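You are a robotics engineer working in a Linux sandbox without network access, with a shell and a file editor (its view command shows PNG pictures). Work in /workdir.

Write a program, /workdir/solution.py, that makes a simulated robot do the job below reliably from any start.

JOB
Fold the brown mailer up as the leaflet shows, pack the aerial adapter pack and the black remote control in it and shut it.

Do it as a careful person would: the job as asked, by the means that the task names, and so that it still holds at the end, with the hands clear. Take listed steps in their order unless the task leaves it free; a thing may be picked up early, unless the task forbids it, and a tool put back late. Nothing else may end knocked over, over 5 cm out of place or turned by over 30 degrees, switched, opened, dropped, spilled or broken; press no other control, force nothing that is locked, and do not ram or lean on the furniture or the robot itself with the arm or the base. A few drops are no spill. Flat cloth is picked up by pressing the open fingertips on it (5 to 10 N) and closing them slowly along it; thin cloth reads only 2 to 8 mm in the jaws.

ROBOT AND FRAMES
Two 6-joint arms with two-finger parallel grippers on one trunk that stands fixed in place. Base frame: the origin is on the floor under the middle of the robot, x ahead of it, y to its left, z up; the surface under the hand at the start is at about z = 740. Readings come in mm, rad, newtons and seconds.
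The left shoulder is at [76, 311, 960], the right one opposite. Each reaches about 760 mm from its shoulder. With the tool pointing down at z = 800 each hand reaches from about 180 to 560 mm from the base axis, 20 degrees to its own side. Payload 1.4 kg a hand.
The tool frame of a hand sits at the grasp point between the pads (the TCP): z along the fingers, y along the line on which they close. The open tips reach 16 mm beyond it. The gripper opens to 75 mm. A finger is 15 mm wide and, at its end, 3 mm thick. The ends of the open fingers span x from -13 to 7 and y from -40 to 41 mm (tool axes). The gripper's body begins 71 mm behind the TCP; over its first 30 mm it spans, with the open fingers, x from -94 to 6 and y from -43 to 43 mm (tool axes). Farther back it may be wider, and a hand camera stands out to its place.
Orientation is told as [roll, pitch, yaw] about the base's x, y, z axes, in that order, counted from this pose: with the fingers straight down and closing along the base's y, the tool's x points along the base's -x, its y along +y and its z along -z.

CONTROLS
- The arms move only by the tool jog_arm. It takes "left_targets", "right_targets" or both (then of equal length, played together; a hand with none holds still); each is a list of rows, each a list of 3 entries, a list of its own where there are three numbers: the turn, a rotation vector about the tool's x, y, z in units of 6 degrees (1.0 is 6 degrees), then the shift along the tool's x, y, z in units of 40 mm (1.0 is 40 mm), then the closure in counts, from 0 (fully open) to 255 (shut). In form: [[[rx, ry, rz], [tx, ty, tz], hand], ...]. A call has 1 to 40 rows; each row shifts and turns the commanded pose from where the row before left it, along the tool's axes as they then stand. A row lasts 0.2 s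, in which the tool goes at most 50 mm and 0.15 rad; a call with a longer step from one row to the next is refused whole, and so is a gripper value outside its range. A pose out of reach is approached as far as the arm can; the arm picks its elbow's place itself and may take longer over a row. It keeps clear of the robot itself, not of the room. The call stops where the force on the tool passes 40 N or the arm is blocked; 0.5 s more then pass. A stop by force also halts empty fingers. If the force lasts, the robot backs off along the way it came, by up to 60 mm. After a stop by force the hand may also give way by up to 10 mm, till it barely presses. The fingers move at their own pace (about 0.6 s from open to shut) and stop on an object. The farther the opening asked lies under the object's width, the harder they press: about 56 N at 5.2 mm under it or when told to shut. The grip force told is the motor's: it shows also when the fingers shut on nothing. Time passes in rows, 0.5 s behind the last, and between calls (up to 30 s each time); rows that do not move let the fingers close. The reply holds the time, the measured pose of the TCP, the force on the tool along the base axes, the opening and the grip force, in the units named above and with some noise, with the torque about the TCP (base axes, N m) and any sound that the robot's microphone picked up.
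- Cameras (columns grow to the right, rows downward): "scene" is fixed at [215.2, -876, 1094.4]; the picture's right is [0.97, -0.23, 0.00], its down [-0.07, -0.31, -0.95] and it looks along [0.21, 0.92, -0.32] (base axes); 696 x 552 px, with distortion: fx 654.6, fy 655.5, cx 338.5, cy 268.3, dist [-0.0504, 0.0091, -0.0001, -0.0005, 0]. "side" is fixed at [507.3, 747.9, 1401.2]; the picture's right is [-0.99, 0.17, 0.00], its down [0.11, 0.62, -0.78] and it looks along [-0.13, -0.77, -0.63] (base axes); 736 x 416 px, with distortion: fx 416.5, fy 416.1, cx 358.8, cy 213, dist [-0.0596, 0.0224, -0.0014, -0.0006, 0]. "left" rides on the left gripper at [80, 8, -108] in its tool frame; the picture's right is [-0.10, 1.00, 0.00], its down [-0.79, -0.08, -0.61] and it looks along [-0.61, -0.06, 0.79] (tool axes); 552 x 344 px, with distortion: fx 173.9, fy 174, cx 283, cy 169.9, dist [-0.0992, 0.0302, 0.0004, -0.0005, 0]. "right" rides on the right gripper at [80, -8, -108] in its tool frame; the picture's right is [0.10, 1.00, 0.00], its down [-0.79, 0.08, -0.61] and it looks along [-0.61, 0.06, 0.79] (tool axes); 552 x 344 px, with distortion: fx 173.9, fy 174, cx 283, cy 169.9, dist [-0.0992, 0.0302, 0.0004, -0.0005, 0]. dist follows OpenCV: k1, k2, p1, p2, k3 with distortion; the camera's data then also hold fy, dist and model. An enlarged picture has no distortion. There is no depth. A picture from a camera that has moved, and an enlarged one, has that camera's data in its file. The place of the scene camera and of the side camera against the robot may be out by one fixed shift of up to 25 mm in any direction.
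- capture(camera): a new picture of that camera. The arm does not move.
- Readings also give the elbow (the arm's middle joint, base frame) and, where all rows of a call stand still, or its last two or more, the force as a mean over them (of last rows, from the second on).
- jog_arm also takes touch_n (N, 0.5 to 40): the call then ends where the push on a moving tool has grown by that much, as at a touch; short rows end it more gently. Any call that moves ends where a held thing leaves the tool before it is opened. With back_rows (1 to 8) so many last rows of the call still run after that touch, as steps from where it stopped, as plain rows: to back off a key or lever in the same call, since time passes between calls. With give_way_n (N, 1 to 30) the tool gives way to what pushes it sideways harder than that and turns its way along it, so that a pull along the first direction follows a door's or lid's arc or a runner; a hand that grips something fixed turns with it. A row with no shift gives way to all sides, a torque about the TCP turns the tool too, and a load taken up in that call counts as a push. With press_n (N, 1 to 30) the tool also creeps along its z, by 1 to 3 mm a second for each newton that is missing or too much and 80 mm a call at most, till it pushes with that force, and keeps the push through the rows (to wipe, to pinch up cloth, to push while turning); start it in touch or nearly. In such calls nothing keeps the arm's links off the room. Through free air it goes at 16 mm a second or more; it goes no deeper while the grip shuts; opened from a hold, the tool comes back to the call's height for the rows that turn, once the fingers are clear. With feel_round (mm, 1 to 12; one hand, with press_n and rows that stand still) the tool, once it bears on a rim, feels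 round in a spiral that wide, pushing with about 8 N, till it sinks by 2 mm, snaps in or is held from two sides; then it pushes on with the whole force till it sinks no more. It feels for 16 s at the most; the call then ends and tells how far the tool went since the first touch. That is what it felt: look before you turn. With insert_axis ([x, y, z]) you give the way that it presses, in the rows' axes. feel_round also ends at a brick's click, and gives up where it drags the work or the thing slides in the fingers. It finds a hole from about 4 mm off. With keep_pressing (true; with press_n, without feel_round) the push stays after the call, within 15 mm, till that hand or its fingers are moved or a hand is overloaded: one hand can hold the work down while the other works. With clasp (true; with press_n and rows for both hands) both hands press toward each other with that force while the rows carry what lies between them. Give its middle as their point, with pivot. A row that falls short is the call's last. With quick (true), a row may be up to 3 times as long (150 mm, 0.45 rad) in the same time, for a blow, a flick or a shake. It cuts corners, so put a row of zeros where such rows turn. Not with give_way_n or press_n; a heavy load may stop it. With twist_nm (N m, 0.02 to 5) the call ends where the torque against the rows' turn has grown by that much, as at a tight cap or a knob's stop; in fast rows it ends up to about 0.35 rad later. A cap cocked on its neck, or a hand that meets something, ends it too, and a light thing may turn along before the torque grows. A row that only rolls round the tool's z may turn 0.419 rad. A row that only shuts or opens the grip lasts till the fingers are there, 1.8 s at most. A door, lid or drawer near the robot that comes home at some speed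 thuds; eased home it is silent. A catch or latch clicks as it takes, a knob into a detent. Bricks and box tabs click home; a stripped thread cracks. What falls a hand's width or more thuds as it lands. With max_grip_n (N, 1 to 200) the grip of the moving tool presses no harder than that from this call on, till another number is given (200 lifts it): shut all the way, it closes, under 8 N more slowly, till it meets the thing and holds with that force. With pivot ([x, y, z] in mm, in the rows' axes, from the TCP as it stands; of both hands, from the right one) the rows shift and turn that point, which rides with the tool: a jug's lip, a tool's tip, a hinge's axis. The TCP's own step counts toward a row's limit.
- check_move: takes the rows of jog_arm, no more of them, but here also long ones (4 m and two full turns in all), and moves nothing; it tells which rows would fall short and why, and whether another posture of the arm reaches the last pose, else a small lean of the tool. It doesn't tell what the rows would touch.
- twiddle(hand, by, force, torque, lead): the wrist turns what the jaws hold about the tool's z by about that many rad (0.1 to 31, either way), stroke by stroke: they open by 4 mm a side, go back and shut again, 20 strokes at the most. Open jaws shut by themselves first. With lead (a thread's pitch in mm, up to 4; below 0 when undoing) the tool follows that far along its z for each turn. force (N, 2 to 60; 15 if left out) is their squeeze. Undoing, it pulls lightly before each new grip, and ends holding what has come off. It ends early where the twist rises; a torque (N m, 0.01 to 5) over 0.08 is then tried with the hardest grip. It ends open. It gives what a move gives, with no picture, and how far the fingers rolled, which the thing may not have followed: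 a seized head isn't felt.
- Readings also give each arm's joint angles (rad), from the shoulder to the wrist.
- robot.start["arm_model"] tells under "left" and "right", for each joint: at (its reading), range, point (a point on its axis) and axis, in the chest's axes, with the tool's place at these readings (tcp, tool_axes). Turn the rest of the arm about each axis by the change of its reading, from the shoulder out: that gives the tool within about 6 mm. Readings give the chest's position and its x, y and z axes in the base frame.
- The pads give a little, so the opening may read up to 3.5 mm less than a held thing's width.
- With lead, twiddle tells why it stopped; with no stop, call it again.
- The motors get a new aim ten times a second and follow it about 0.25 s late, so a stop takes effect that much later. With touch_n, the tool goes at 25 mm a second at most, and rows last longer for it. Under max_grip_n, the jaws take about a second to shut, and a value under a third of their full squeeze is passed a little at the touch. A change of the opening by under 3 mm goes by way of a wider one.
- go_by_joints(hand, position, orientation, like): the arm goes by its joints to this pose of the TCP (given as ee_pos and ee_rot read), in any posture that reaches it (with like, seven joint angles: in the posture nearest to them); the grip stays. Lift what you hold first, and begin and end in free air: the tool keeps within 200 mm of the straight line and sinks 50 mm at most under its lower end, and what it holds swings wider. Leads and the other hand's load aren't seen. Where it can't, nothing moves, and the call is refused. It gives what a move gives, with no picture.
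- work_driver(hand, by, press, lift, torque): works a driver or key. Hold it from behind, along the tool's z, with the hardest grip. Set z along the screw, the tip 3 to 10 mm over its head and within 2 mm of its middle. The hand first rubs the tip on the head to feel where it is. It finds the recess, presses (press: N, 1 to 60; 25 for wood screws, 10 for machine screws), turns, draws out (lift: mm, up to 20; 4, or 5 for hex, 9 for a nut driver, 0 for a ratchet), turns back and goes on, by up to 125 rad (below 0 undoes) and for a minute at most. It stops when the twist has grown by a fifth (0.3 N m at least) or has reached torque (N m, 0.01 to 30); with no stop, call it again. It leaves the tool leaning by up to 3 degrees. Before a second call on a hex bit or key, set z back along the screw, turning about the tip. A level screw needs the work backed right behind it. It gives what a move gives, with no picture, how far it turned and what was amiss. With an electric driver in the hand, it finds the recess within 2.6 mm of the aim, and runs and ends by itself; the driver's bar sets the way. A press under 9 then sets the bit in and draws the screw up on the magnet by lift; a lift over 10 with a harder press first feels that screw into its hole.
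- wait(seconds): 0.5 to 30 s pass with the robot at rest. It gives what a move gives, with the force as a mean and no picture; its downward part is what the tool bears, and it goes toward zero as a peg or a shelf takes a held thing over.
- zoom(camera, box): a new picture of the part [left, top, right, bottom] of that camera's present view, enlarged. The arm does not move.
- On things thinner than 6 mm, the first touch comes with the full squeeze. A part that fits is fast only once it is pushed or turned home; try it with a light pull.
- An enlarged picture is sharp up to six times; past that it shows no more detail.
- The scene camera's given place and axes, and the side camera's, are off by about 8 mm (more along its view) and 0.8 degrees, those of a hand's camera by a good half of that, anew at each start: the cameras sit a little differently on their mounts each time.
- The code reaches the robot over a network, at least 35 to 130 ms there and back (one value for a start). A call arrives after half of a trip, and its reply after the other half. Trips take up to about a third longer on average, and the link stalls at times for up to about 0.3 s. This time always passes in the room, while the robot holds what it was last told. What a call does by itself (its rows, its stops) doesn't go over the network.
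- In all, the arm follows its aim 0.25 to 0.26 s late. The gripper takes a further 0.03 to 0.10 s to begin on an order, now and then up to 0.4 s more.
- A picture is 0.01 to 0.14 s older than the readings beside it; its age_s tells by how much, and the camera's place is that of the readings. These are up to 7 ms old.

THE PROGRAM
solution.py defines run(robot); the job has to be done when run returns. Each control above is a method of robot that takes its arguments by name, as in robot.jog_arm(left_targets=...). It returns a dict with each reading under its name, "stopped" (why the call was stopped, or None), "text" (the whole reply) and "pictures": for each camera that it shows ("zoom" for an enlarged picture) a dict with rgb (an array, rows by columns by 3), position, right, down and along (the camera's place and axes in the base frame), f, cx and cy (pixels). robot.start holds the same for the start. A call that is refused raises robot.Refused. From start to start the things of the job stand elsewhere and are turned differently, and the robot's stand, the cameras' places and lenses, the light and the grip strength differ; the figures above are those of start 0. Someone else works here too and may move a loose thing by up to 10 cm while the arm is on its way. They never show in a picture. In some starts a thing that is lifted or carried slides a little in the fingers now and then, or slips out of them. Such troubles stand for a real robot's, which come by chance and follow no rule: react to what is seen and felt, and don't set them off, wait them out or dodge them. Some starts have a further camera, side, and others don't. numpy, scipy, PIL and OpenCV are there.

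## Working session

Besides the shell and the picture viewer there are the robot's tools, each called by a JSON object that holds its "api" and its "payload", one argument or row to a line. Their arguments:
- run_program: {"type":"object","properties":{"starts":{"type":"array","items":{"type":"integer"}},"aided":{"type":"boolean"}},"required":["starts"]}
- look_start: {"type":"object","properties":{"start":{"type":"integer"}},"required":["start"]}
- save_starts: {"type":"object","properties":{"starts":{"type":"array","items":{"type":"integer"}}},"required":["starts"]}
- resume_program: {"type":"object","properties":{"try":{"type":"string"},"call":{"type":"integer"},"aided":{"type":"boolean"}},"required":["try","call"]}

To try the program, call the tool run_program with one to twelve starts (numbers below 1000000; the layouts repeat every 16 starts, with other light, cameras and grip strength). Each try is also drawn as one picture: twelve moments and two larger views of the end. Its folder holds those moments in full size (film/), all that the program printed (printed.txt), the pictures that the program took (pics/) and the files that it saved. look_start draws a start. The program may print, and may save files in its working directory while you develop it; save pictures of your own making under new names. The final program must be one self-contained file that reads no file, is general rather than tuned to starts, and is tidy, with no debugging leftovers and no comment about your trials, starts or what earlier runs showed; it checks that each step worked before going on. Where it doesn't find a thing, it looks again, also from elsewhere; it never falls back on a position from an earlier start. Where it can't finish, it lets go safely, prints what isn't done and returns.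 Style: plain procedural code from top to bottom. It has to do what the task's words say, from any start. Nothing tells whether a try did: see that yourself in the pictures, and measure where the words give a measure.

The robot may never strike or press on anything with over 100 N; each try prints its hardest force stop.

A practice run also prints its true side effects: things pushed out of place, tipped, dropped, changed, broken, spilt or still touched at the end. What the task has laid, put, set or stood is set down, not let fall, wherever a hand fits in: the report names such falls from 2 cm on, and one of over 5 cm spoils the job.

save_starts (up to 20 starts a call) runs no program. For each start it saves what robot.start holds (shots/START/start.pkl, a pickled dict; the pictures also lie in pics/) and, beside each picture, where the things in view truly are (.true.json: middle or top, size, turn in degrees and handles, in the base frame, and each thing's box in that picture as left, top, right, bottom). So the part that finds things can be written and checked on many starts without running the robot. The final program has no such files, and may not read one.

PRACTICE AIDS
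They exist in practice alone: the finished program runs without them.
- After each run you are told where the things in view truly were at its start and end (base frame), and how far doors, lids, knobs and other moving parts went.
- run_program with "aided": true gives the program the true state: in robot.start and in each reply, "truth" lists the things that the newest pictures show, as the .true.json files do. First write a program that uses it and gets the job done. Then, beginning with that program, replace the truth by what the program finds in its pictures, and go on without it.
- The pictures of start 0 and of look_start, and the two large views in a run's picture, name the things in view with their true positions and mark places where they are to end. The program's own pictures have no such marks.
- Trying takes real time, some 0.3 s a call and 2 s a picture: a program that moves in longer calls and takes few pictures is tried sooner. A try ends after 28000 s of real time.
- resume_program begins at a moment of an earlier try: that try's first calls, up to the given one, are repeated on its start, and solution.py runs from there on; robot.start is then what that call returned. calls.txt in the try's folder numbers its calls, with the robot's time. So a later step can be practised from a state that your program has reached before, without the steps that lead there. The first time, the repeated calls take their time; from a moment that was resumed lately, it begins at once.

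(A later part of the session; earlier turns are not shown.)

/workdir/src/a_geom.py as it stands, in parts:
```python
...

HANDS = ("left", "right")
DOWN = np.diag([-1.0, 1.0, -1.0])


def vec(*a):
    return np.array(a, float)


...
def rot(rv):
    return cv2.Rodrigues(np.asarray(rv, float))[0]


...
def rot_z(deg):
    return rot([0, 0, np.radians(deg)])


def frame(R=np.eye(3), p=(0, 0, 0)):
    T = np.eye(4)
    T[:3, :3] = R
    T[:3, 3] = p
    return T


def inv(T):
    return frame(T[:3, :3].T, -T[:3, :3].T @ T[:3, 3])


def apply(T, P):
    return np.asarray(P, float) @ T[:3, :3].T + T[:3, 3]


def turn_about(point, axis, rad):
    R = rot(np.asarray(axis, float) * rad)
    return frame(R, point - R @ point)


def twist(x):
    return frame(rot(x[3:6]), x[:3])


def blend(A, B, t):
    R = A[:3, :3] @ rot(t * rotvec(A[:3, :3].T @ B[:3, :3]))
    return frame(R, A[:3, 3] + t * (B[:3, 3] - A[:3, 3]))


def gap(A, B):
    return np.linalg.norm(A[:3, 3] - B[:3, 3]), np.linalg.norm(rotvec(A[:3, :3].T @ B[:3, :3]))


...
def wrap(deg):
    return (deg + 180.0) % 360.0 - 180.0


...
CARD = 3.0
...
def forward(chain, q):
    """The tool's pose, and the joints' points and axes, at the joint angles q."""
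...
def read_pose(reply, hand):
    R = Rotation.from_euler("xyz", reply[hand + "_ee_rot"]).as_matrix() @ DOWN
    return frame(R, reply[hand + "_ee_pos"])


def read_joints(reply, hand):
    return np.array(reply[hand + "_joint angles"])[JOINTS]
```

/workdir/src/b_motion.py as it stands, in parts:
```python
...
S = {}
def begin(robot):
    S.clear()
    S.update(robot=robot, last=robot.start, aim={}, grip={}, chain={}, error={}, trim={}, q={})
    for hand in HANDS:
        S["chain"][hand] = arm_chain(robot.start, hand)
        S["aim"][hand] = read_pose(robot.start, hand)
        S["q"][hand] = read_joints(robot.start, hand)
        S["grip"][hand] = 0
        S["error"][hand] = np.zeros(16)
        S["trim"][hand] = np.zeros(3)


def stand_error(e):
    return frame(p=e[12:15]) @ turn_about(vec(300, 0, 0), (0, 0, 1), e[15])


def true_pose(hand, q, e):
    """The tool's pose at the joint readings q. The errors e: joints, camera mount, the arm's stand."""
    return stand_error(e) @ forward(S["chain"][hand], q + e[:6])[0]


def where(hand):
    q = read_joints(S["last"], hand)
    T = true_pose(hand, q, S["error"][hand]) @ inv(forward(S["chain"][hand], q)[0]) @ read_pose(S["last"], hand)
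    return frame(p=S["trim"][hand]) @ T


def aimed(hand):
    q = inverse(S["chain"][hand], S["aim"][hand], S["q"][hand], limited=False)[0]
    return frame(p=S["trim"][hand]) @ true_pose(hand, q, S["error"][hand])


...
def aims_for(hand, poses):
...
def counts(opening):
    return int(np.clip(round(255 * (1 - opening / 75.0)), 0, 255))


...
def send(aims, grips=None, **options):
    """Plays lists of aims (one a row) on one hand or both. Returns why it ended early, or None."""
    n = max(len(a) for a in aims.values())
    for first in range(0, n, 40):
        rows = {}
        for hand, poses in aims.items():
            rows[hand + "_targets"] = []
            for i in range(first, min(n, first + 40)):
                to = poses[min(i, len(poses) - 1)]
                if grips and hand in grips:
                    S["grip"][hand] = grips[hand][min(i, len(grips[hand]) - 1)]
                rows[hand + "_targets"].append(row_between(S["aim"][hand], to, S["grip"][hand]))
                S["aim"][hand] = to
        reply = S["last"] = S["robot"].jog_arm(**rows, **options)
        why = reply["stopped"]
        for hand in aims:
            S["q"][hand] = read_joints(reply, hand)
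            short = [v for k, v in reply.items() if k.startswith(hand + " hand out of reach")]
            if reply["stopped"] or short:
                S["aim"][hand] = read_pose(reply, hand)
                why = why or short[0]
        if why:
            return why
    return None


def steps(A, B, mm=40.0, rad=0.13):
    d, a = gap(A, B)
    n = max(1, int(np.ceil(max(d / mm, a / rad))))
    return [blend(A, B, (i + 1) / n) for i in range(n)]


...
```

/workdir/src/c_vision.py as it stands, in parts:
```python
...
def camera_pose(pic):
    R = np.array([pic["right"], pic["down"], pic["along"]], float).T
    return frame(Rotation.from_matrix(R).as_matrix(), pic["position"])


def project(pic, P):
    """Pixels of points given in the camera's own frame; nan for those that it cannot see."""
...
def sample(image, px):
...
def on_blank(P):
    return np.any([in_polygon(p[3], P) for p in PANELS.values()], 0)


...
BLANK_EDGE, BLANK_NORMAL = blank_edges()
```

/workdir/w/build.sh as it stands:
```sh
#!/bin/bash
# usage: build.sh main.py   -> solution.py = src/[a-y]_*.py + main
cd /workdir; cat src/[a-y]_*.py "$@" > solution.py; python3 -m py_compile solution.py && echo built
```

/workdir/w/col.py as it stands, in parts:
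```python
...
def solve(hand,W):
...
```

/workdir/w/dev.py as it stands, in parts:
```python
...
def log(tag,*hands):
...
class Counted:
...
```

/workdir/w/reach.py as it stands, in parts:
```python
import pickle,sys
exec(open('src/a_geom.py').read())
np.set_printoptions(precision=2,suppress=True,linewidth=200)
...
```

View /workdir/w/m.png

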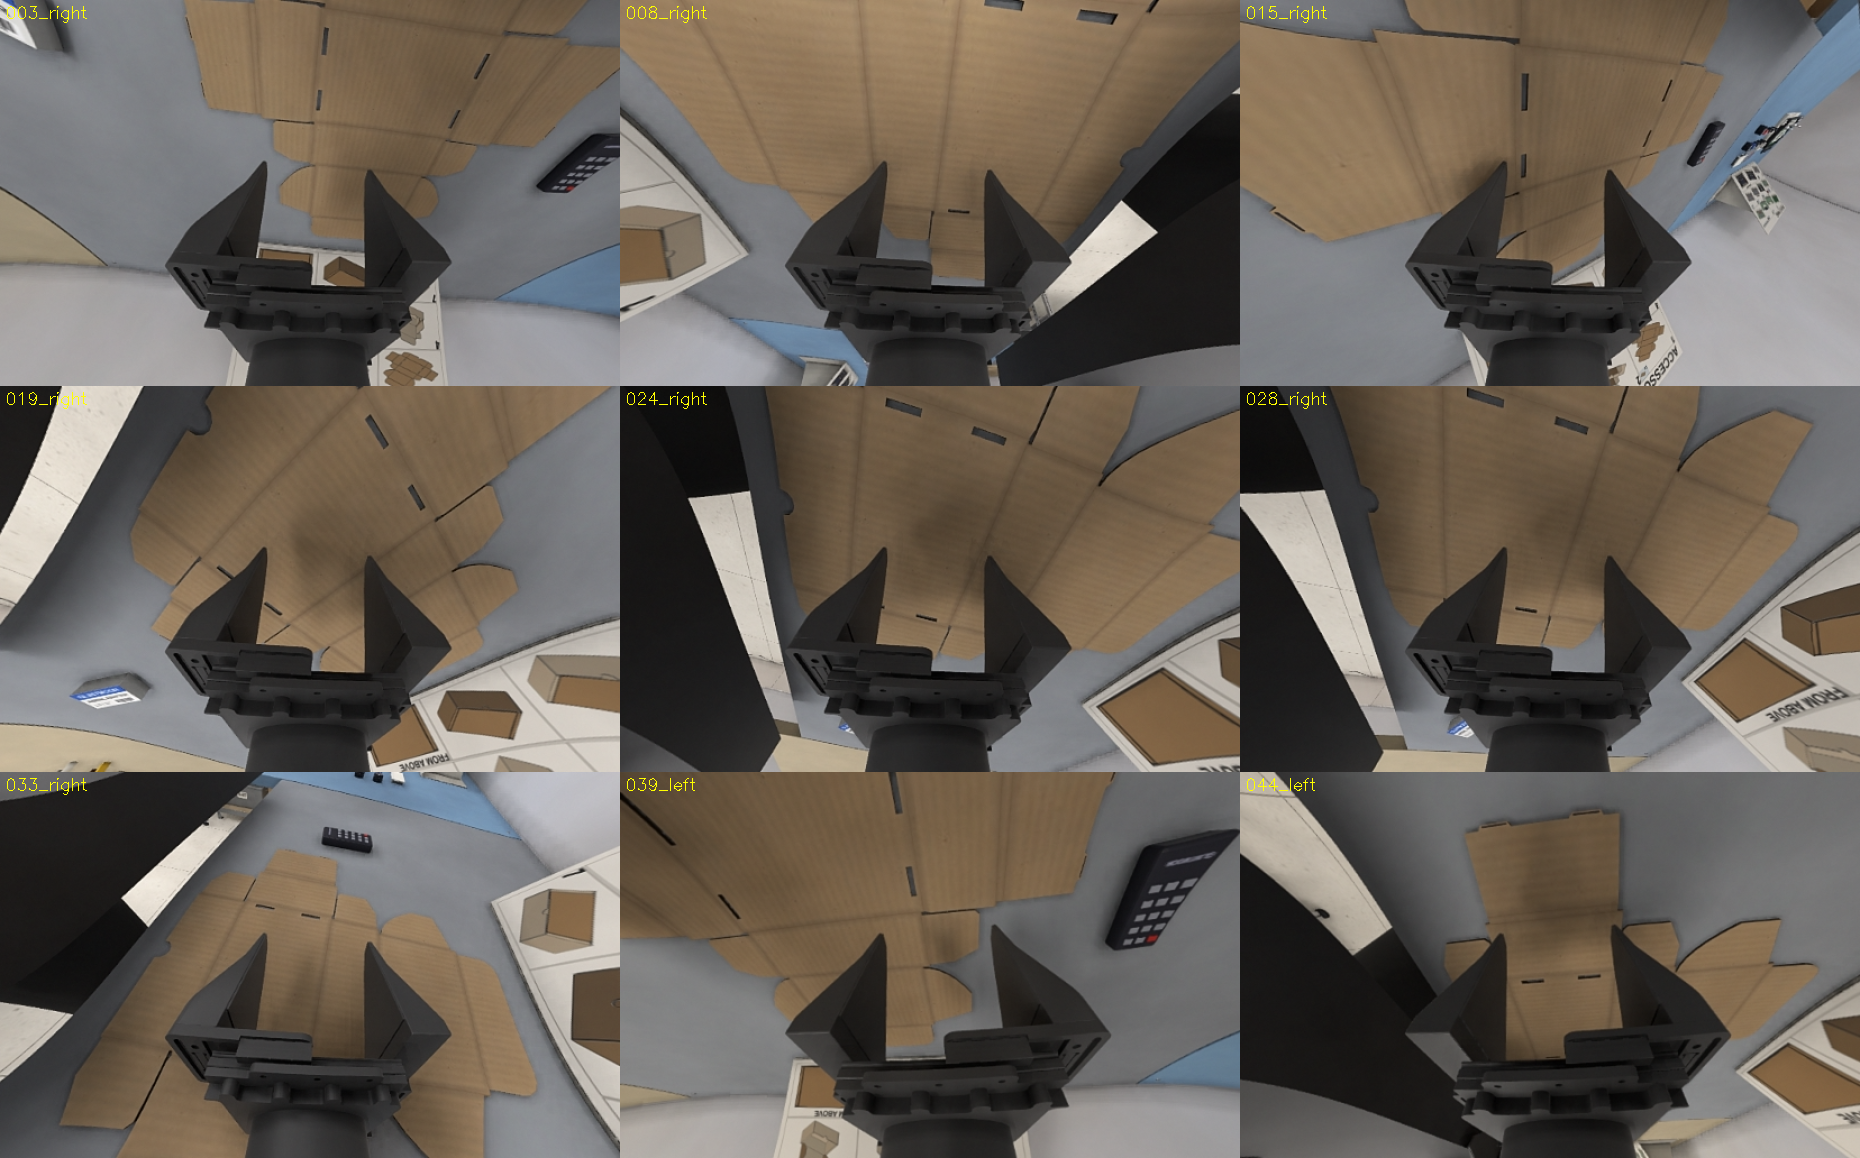

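```bash
cd /workdir; cat > w/t1.py <<'EOF'
exec(open('/workdir/w/col.py').read())
import json
np.set_printoptions(precision=2)
for s in range(16):
    st=pickle.load(open(f'shots/{s}/start.pkl','rb'))
    th={}
    for f in glob.glob(f'shots/{s}/pics/*.true.json'):
        for t in json.load(open(f))['things']: th[t['name']]=t
    m=th['brown mailer'];B=frame(rot_z(m['yaw']),[*m['centre'][:2],740])
    o=f"{s} z{m['centre'][2]} box{m['centre'][:2]} vdir{wrap(m['yaw']+90):.0f} rem{th.get('black remote control',{}).get('centre')} pack{th.get('aerial adapter pack',{}).get('centre')} L{np.round(st['left_ee_pos'])} R{np.round(st['right_ee_pos'])}"
    print(o)
    g=np.mgrid[-300:300:8,-200:330:8].reshape(2,-1).T;on=on_blank(g)
    o='    '
    for c,p in st['pictures'].items():
        px=project(p,apply(inv(camera_pose(p))@B,np.c_[g,np.zeros(len(g))]));v=sample(p['rgb'].astype('f4'),px)
        ok=np.isfinite(v).all(1)&(v.max(1)>60)
        if (ok&on).sum()>50:
            a=np.median(v[ok&on],0);b=np.median(v[ok&~on],0)
            o+=f" {c}:{a.astype(int)}/{b.astype(int)} {np.log(a[0]/a[2]):.2f}/{np.log(b[0]/b[2]):.2f}"
    print(o)
print({k:(v if k!='rgb' else v.shape) for k,v in st['pictures']['left'].items()},st['pictures']['scene']['position'])
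EOF
python3 w/t1.py
```

```text
0 z741.0 box[388.0, 44.0] vdir-149 rem[423.0, 341.0, 749.0] pack[436.0, -421.0, 750.0] L[259. 470. 984.] R[ 352. -180.  952.]
     scene:[133 110  80]/[141 129 125] 0.50/0.13 right:[112  92  68]/[126 116 116] 0.50/0.09 left:[143 124  92]/[139 143 143] 0.44/-0.03 side:[107  88  66]/[115 113 116] 0.48/-0.01
1 z741.0 box[410.0, -27.0] vdir26 rem[441.0, 231.0, 749.0] pack[354.0, -286.0, 750.0] L[360. 164. 952.] R[ 251. -477. 1013.]
     scene:[172 138 100]/[149 140 132] 0.54/0.12 right:[172 142 104]/[135 133 129] 0.50/0.04 left:[191 170 134]/[165 172 170] 0.36/-0.03 side:[163 139 102]/[136 134 132] 0.46/0.03
2 z741.0 box[319.0, 28.0] vdir19 rem[403.0, 321.0, 749.0] pack[335.0, -336.0, 750.0] L[310. 121. 952.] R[263. -73. 992.]
     scene:[92 77 53]/[94 91 83] 0.55/0.13 right:[121 100  76]/[117 108 108] 0.47/0.08 left:[142 116  87]/[126 125 128] 0.48/-0.01 side:[115  95  76]/[119 117 126] 0.41/-0.05
3 z741.0 box[461.0, -92.0] vdir-164 rem[381.0, 302.0, 749.0] pack[422.0, -440.0, 750.0] L[271.  38. 986.] R[ 341. -201.  957.]
     scene:[152 128 102]/[161 160 165] 0.40/-0.02 right:[145 124  98]/[138 133 135] 0.39/0.03 left:[168 142 112]/[161 160 164] 0.40/-0.02 side:[161 135 107]/[156 157 163] 0.41/-0.04
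4 z741.0 box[427.0, 4.0] vdir-47 rem[282.0, 410.0, 749.0] pack[338.0, -267.0, 750.0] L[308. 544. 953.] R[ 252. -102. 1016.]
     scene:[179 149 105]/[155 145 137] 0.53/0.12 right:[159 141 105]/[132 139 137] 0.41/-0.03 left:[186 149 104]/[155 146 136] 0.58/0.13 side:[145 120  83]/[134 126 118] 0.55/0.12
5 z741.0 box[462.0, -77.0] vdir-119 rem[489.0, 159.0, 749.0] pack[400.0, -526.0, 750.0] L[272.  28. 953.] R[ 329. -217.  952.]
     scene:[142 119  91]/[139 131 132] 0.44/0.05 right:[123 102  75]/[112 106 101] 0.50/0.10 left:[156 128  95]/[141 140 138] 0.49/0.02 side:[135 110  84]/[135 130 129] 0.47/0.04
6 z741.0 box[345.0, -54.0] vdir-90 rem[257.0, 230.0, 749.0] pack[312.0, -479.0, 750.0] L[267.  59. 988.] R[ 326. -222.  982.]
     scene:[126 110  84]/[119 124 123] 0.41/-0.03 right:[148 131  99]/[142 145 142] 0.40/0.00 left:[149 128  94]/[134 136 135] 0.45/-0.01 side:[148 116  85]/[150 141 137] 0.55/0.09
7 z741.0 box[383.0, 13.0] vdir-54 rem[293.0, 221.0, 749.0] pack[301.0, -244.0, 750.0] L[311. 120. 979.] R[ 257.  -91. 1000.]
     scene:[136 114  89]/[122 120 119] 0.42/0.02 right:[141 123  96]/[127 124 125] 0.38/0.02 left:[164 139 107]/[150 147 146] 0.43/0.03 side:[134 110  84]/[119 115 118] 0.46/0.01
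8 z741.0 box[386.0, -33.0] vdir105 rem[373.0, 340.0, 749.0] pack[444.0, -325.0, 750.0] L[ 311.  120. 1003.] R[ 256. -473. 1011.]
     scene:[139 124  98]/[116 118 121] 0.35/-0.05 right:[134 115  88]/[114 111 112] 0.42/0.02 left:[161 134 100]/[138 137 139] 0.47/-0.00 side:[123 105  81]/[106 109 114] 0.42/-0.07
9 z741.0 box[336.0, -96.0] vdir47 rem[331.0, 259.0, 749.0] pack[240.0, -448.0, 750.0] L[268.  48. 998.] R[ 302. -252. 1011.]
     scene:[120 101  78]/[110 114 120] 0.42/-0.08 right:[138 112  82]/[136 126 125] 0.52/0.09 left:[127 108  85]/[117 121 128] 0.40/-0.08 side:[140 116  91]/[133 132 139] 0.43/-0.04
10 z741.0 box[457.0, -85.0] vdir24 rem[559.0, 201.0, 749.0] pack[386.0, -381.0, 750.0] L[ 289.  423. 1001.] R[ 280. -183. 1021.]
     scene:[162 142 109]/[146 143 146] 0.40/-0.00 right:[166 142 108]/[145 137 139] 0.43/0.04 left:[159 133 104]/[149 145 140] 0.42/0.06 side:[145 126  94]/[132 126 125] 0.43/0.05
11 z741.0 box[510.0, 5.0] vdir158 rem[426.0, 299.0, 749.0] pack[588.0, -366.0, 750.0] L[315. 106. 953.] R[ 322. -529.  951.]
     scene:[152 123  92]/[128 122 120] 0.50/0.06 right:[141 117  88]/[125 117 116] 0.46/0.08 left:[149 125  96]/[125 125 130] 0.44/-0.04 side:[145 108  77]/[123 109 106] 0.64/0.14
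12 z741.0 box[396.0, -84.0] vdir-45 rem[555.0, 219.0, 749.0] pack[425.0, -437.0, 750.0] L[291. 416. 951.] R[ 277. -186. 1009.]
     scene:[141 123  90]/[127 127 121] 0.45/0.05 right:[145 122  90]/[130 129 121] 0.47/0.07 left:[155 139 102]/[129 123 120] 0.41/0.08 side:[131 111  81]/[116 114 109] 0.48/0.07
13 z741.0 box[414.0, -37.0] vdir-11 rem[520.0, 355.0, 749.0] pack[419.0, -401.0, 750.0] L[ 272.  447. 1005.] R[ 302. -144.  988.]
     scene:[164 137 103]/[147 146 143] 0.46/0.03 right:[176 148 112]/[157 153 151] 0.45/0.04 left:[177 149 114]/[161 158 154] 0.44/0.05 side:[160 135 108]/[148 145 157] 0.39/-0.06
14 z741.0 box[355.0, -57.0] vdir134 rem[441.0, 274.0, 749.0] pack[488.0, -237.0, 750.0] L[316. 109. 952.] R[ 251. -476.  998.]
     scene:[136 114  88]/[125 125 130] 0.44/-0.04 right:[129 110  84]/[128 126 132] 0.43/-0.03 left:[164 138 107]/[150 152 159] 0.42/-0.06 side:[159 131  99]/[149 148 151] 0.47/-0.02
15 z741.0 box[297.0, -20.0] vdir2 rem[354.0, 287.0, 749.0] pack[283.0, -416.0, 750.0] L[318. 104. 976.] R[ 322. -228.  952.]
     scene:[101  84  62]/[109 105 107] 0.49/0.02 right:[119  98  75]/[122 123 127] 0.46/-0.04 left:[110  90  66]/[111 111 111] 0.51/0.00 side:[109  93  72]/[112 116 120] 0.42/-0.07
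{'position': array([ 237.2,  111.4, 1083.9]), 'right': array([0.1, 1. , 0. ]), 'down': array([ 0.79, -0.08,  0.61]), 'along': array([ 0.61, -0.06, -0.79]), 'f': 173.9, 'cx': 283.0, 'cy': 169.9, 'fy': 174.0, 'dist': array([-0.1 ,  0.03,  0.  , -0.  ,  0.  ]), 'model': 'radial', 'age_s': 0.043, 'rgb': (344, 552, 3)} [  69.9 -884.8 1128.5]
```

```bash
cd /workdir; python3 - <<'EOF'
import re
s=open('src/b_motion.py').read()
i=s.index('def steps(')
s=s[:i]+'''def pieces(A, B, mm, rad):
    d, a = gap(A, B)
    return max(1, int(np.ceil(max(d / mm, a / rad))))


def move(paths, mm=40.0, rad=0.13, opening=None, rest=0, **options):
    """Takes hands through lists of poses on straight lines, at `mm` a row, in step with each other."""
    at = {hand: aimed(hand) for hand in paths}
    poses = {hand: [] for hand in paths}
    for i in range(max(len(p) for p in paths.values())):
        to = {hand: p[min(i, len(p) - 1)] for hand, p in paths.items()}
        n = max(pieces(at[hand], to[hand], mm, rad) for hand in paths)
        for hand in paths:
            poses[hand] += [blend(at[hand], to[hand], (j + 1) / n) for j in range(n)]
        at = to
    aims = {hand: aims_for(hand, poses[hand] + rest * poses[hand][-1:]) for hand in paths}
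    return send(aims, {hand: [counts(w)] for hand, w in (opening or {}).items()}, **options)


def tool(p, yaw=0.0, lean=0.0, toward=0.0):
    """A tool pose: fin toward `yaw`, the fingers leaning by `lean` so that they point toward `toward`."""
    t = np.radians(toward)
    return frame(rot(np.radians(lean) * vec(np.sin(t), -np.cos(t), 0)) @ rot_z(yaw) @ DOWN, p)


def own_side(hand, x, out, z, yaw=0.0, lean=0.0, toward=90.0):
    """A pose on the hand's own side; its angles count from straight ahead toward the other hand."""
    s = SIDE[hand]
    return tool((x, s * out, z), -s * yaw, lean, -s * toward)
'''
s=s.replace('''        why = reply["stopped"]
''','''        why = reply["stopped"]
        S.setdefault("log", []).append(({h: list(a[first:first + 40]) for h, a in aims.items()}, {k: v for k, v in reply.items() if k not in ("truth", "pictures")}))
''')
s=s.replace('''S["error"][hand] = np.zeros(16)''','''S["error"][hand] = np.zeros(15)''')
s=s.replace('''    return frame(p=e[12:15]) @ turn_about(vec(300, 0, 0), (0, 0, 1), e[15])''','''    return frame(p=e[12:15])''')
s=s.replace('''    S.update(robot=robot,''','''    S.update(sightings=[], places=[], robot=robot,''')
open('src/b_motion.py','w').write(s)
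s=open('src/a_geom.py').read()
s=s.replace('''HANDS = ("left", "right")
''','''HANDS = ("left", "right")
SIDE = {"left": 1, "right": -1}
OTHER = {"left": "right", "right": "left"}
TABLE = 740.0
''')
open('src/a_geom.py','w').write(s)
EOF
cat >> src/c_vision.py <<'EOF'


def hand_hulls(opening):
    """The gripper as convex pieces, in its tool frame."""
    hulls = [[(x, y, z) for x in (-96, 8) for y in (-47, 47) for z in (-92, -66)],
             [(-44 + 33 * np.cos(a), 33 * np.sin(a), z) for a in np.arange(0, 6.2, 0.5) for z in (-92, -200)]]
    for s in (1, -1):
        hulls.append([(x, s * (opening / 2 + y), z) for z, fin, thick in ((17, -7, 3.5), (-54, -92, 27), (-71, -92, 27))
                      for x in (fin, 7) for y in (-0.5, thick)])
    return [np.array(h, float) for h in hulls]


def hidden_by_hands(pic):
    mask = np.zeros(pic["rgb"].shape[:2], np.uint8)
    view = inv(pic["pose"])
    for hand, (T, opening) in pic["hands"].items():
        hulls = hand_hulls(opening)
        if hand != pic["hand"]:
            hulls.append(np.array([(x, y, z) for x in (-14, 106) for y in (-24, 24) for z in (-138, -102)], float))
        for hull in hulls:
            edges = np.linspace(hull[:, None], hull[None], 5).reshape(-1, 3)
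            P = apply(view @ T, edges)
            P = P[(P[:, 2] > 16) & (np.hypot(P[:, 0], P[:, 1]) < 2.6 * P[:, 2])]
            if len(P) > 2:
                cv2.fillConvexPoly(mask, cv2.convexHull(np.round(project(pic, P)).astype(np.int32)), 1)
    size = 9 if S["sightings"] else 25
    return cv2.dilate(mask, np.ones((size, size), np.uint8)) > 0


def camera_at(pic, e):
    q = pic["q"]
    nominal = forward(S["chain"][pic["hand"]], q)[0]
    return true_pose(pic["hand"], q, e) @ twist(e[6:12]) @ inv(nominal) @ camera_pose(pic)


def prepare(pic, hand=None):
    pic = dict(pic, hand=hand, hands={h: (where(h), S["last"][h + "_width"]) for h in HANDS})
    if hand:
        pic["q"] = read_joints(S["last"], hand)
    pic["pose"] = camera_at(pic, S["error"][hand]) if hand else camera_pose(pic)
    rgb = cv2.GaussianBlur(pic["rgb"].astype(np.float32), (0, 0), 0.6)
    hidden = hidden_by_hands(pic)
    warmth = np.log((rgb[..., 0] + 4) / (rgb[..., 2] + 4))
    grey = (np.abs(warmth - 0.03) < 0.17) & (rgb[..., 1] > 70) & ~hidden
    level = np.median(warmth[grey]) if grey.sum() > 2000 else 0.03
    pic["warmth"] = np.where(hidden, np.nan, warmth - level).astype(np.float32)
    pic["brown"] = np.where(hidden, np.nan, rgb[..., 0] - np.exp(level) * rgb[..., 2]).astype(np.float32)
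    pic["light"] = np.where(hidden, np.nan, rgb.mean(-1)).astype(np.float32)
    return pic


def look(hand):
    return prepare(S["robot"].capture(camera=hand)["pictures"][hand], hand)


MAP_STEP = 4.0
MAP = np.stack(np.meshgrid(np.arange(40, 860, MAP_STEP), np.arange(-700, 700, MAP_STEP), indexing="ij"), -1)


def from_above(pic, image, height):
    """A picture's image laid out on MAP at this height over the table; nan where it is not seen."""
    P = apply(inv(pic["pose"]), np.dstack([MAP, np.full(MAP.shape[:2], TABLE + height)]))
    P[np.hypot(P[..., 0], P[..., 1]) > 2.4 * P[..., 2]] = np.nan
    return sample(image, project(pic, P))


def flat_at(x, y, yaw):
    return frame(rot_z(yaw), (x, y, TABLE))


def spot_blank(pics):
    """The place of the flat blank, to a centimetre or two, and how well it matches there (0 to 1)."""
    votes = []
    for pic in pics:
        card = np.clip((pic["warmth"] - 0.21) / 0.1, -1, 1) * (pic["light"] > 45)
        votes.append(from_above(pic, card.astype(np.float32), CARD))
    votes = np.array(votes)
    vote = np.nansum(votes, 0) / np.maximum(1, np.isfinite(votes).sum(0))
    half = 80
    grid = np.stack(np.meshgrid(*2 * [np.arange(-half, half + 1) * MAP_STEP], indexing="ij"), -1)
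    shape = on_blank(grid).astype(np.float32)
    shape = 2 * shape - cv2.dilate(shape, np.ones((13, 13), np.uint8))
    padded = np.pad(vote.astype(np.float32), half)
    best = (-1.0, None)
    for yaw in range(-180, 180, 3):
        turned = cv2.warpAffine(shape, cv2.getRotationMatrix2D((half, half), yaw, 1), shape.shape)
        score = cv2.matchTemplate(padded, turned, cv2.TM_CCORR) / np.abs(shape).sum()
        i = np.unravel_index(score.argmax(), score.shape)
        if score[i] > best[0]:
            best = (score[i], flat_at(*MAP[i], yaw))
    return best[1], best[0]


def find_edges(pic, px, across, reach):
    """How far along `across` the nearest step from card to not card lies from each pixel; nan if none."""
    s = np.arange(-reach - 1, reach + 1.01, 0.25)
    profile = sample(pic["brown"], px[:, None] + s[None, :, None] * across[:, None])
    step = np.nan_to_num(profile[:, :-8] - profile[:, 8:])
    s = s[4:-4]
    k = (step * np.exp(-0.5 * (s / reach) ** 2)).argmax(1)
    found = (step[np.arange(len(k)), k] > 9) & (k > 0) & (k < len(s) - 1)
    return np.where(found, s[k], np.nan)


def edge_pixels(pic, view, points, normals, along):
    """The pixels of edge points, and the picture's direction across the edge, away from the card."""
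    P = apply(view, points)
    P[np.hypot(P[:, 0], P[:, 1]) > 2.4 * P[:, 2]] = np.nan
    px = project(pic, P)
    t = project(pic, apply(view, points + 0.5 * along)) - px
    outward = project(pic, apply(view, points + 0.5 * normals)) - px
    across = np.c_[t[:, 1], -t[:, 0]] / (np.linalg.norm(t, axis=1)[:, None] + 1e-9)
    return px, across * np.sign((across * outward).sum(1))[:, None]


def fit_camera(pic, B, reaches=(24, 24, 16, 16, 12, 8, 5, 3, 3, 2)):
    """The camera's pose in the frame of the flat blank, its covariance, and the share of edges that fit."""
    C = inv(B) @ pic["pose"]
    scale = vec(1, 1, 1, 0.004, 0.004, 0.004)
    along = np.cross((0, 0, 1.0), BLANK_NORMAL)
    for reach in reaches:
        px, across = edge_pixels(pic, inv(C), BLANK_EDGE, BLANK_NORMAL, along)
        seen = np.isfinite(sample(pic["brown"], px))
        miss = find_edges(pic, px, across, reach)
        ok = np.isfinite(miss)
        if ok.sum() < 40:
            return C, None, 0.0
        J = np.array([((project(pic, apply(inv(C @ twist(d)), BLANK_EDGE[ok])) - px[ok]) * across[ok]).sum(1)
                      for d in np.diag(0.1 * scale)]).T / 0.1
        J, miss, x = np.nan_to_num(J), miss[ok], np.zeros(6)
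        for _ in range(6):
            weight = 1 / (1 + ((miss - J @ x) / max(0.5, reach / 5)) ** 2)
            H = J.T @ (J * weight[:, None]) + 0.02 * np.eye(6)
            x = np.linalg.solve(H, J.T @ (weight * miss))
        C = C @ twist(x * scale)
    return C, 4 * np.linalg.inv(H) * np.outer(scale, scale), (np.abs(miss) < 1).sum() / seen.sum()


def sight_blank(pics):
    """Adds these pictures of the flat blank, which lies at the newest of S["places"], to what is known of the arms."""
    count = 0
    for pic in pics:
        pic["pose"] = camera_at(pic, S["error"][pic["hand"]])
        C, cov, share = fit_camera(pic, flat_at(*S["places"][-1]))
        pic["dbg"] = (C, share)
        if share > 0.5:
            cov = cov + np.diag(np.r_[3 * [0.6], 3 * [0.004]] ** 2)
            keep = {k: pic[k] for k in ("hand", "q", "position", "right", "down", "along")}
            S["sightings"].append((keep, len(S["places"]) - 1, C, np.linalg.inv(np.linalg.cholesky(cov))))
            count += 1
    if count:
        adjust()
    return count


ERROR_SD = np.r_[np.radians([1.0, 1.0, 1.0, 1.5, 2.0, 2.0]), 8, 8, 8, np.radians([0.5, 0.5, 0.5]), 1, 1, 1.5]


def adjust():
    """Fits the errors of both arms and the blank's places to all sightings."""
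    start = np.ravel(S["places"])

    def misses(x):
        errors = {hand: x[15 * i:15 * i + 15] * ERROR_SD for i, hand in enumerate(HANDS)}
        out = []
        for pic, place, C, whiten in S["sightings"]:
            D = inv(flat_at(*x[30 + 3 * place:33 + 3 * place]) @ C) @ camera_at(pic, errors[pic["hand"]])
            r = whiten @ np.r_[D[:3, 3], cv2.Rodrigues(D[:3, :3])[0][:, 0]]
            out.append(r / (1 + r @ r / 40) ** 0.25)
        return np.concatenate(out + [x[:30], (x[30:] - start) / 100])

    x = np.r_[S["error"]["left"] / ERROR_SD, S["error"]["right"] / ERROR_SD, start]
    fit = least_squares(misses, x, x_scale="jac", max_nfev=8)
    S["error"] = {hand: fit.x[15 * i:15 * i + 15] * ERROR_SD for i, hand in enumerate(HANDS)}
    S["places"] = list(fit.x[30:].reshape(-1, 3))
    S["box"] = flat_at(*S["places"][-1])
    S["dbg"] = fit.fun[:6 * len(S["sightings"])].reshape(-1, 6)
EOF
cat > w/e4.py <<'EOF'
def run(robot):
    robot=Counted(robot);begin(robot);data=[]
    def shots():
        raw={h:robot.capture(camera=h)['pictures'][h] for h in HANDS}
        data.append(({k:v for k,v in S['last'].items() if k!='pictures'},raw))
    P=[(300,330,970,0,0,90),(400,170,970,0,0,90),(340,120,860,0,0,90),(330,150,820,90,0,90),(380,110,800,90,45,90),(380,130,810,0,60,90),(400,110,800,0,25,0),(330,150,820,-45,20,90),(400,150,810,120,15,90),(330,130,820,45,35,45)]
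    for p in P:
        why=move({h:[frame(p=(0,-30,0))@own_side(h,*p)] for h in HANDS},rest=1)
        print(p,why,[np.round(read_pose(S['last'],h)[:3,3]-S['aim'][h][:3,3],1) for h in HANDS])
        shots()
    pickle.dump((data,robot.start,S['log']),open('cal.pkl','wb'))
EOF
w/build.sh w/dev.py w/e4.py
```

```text
built
```

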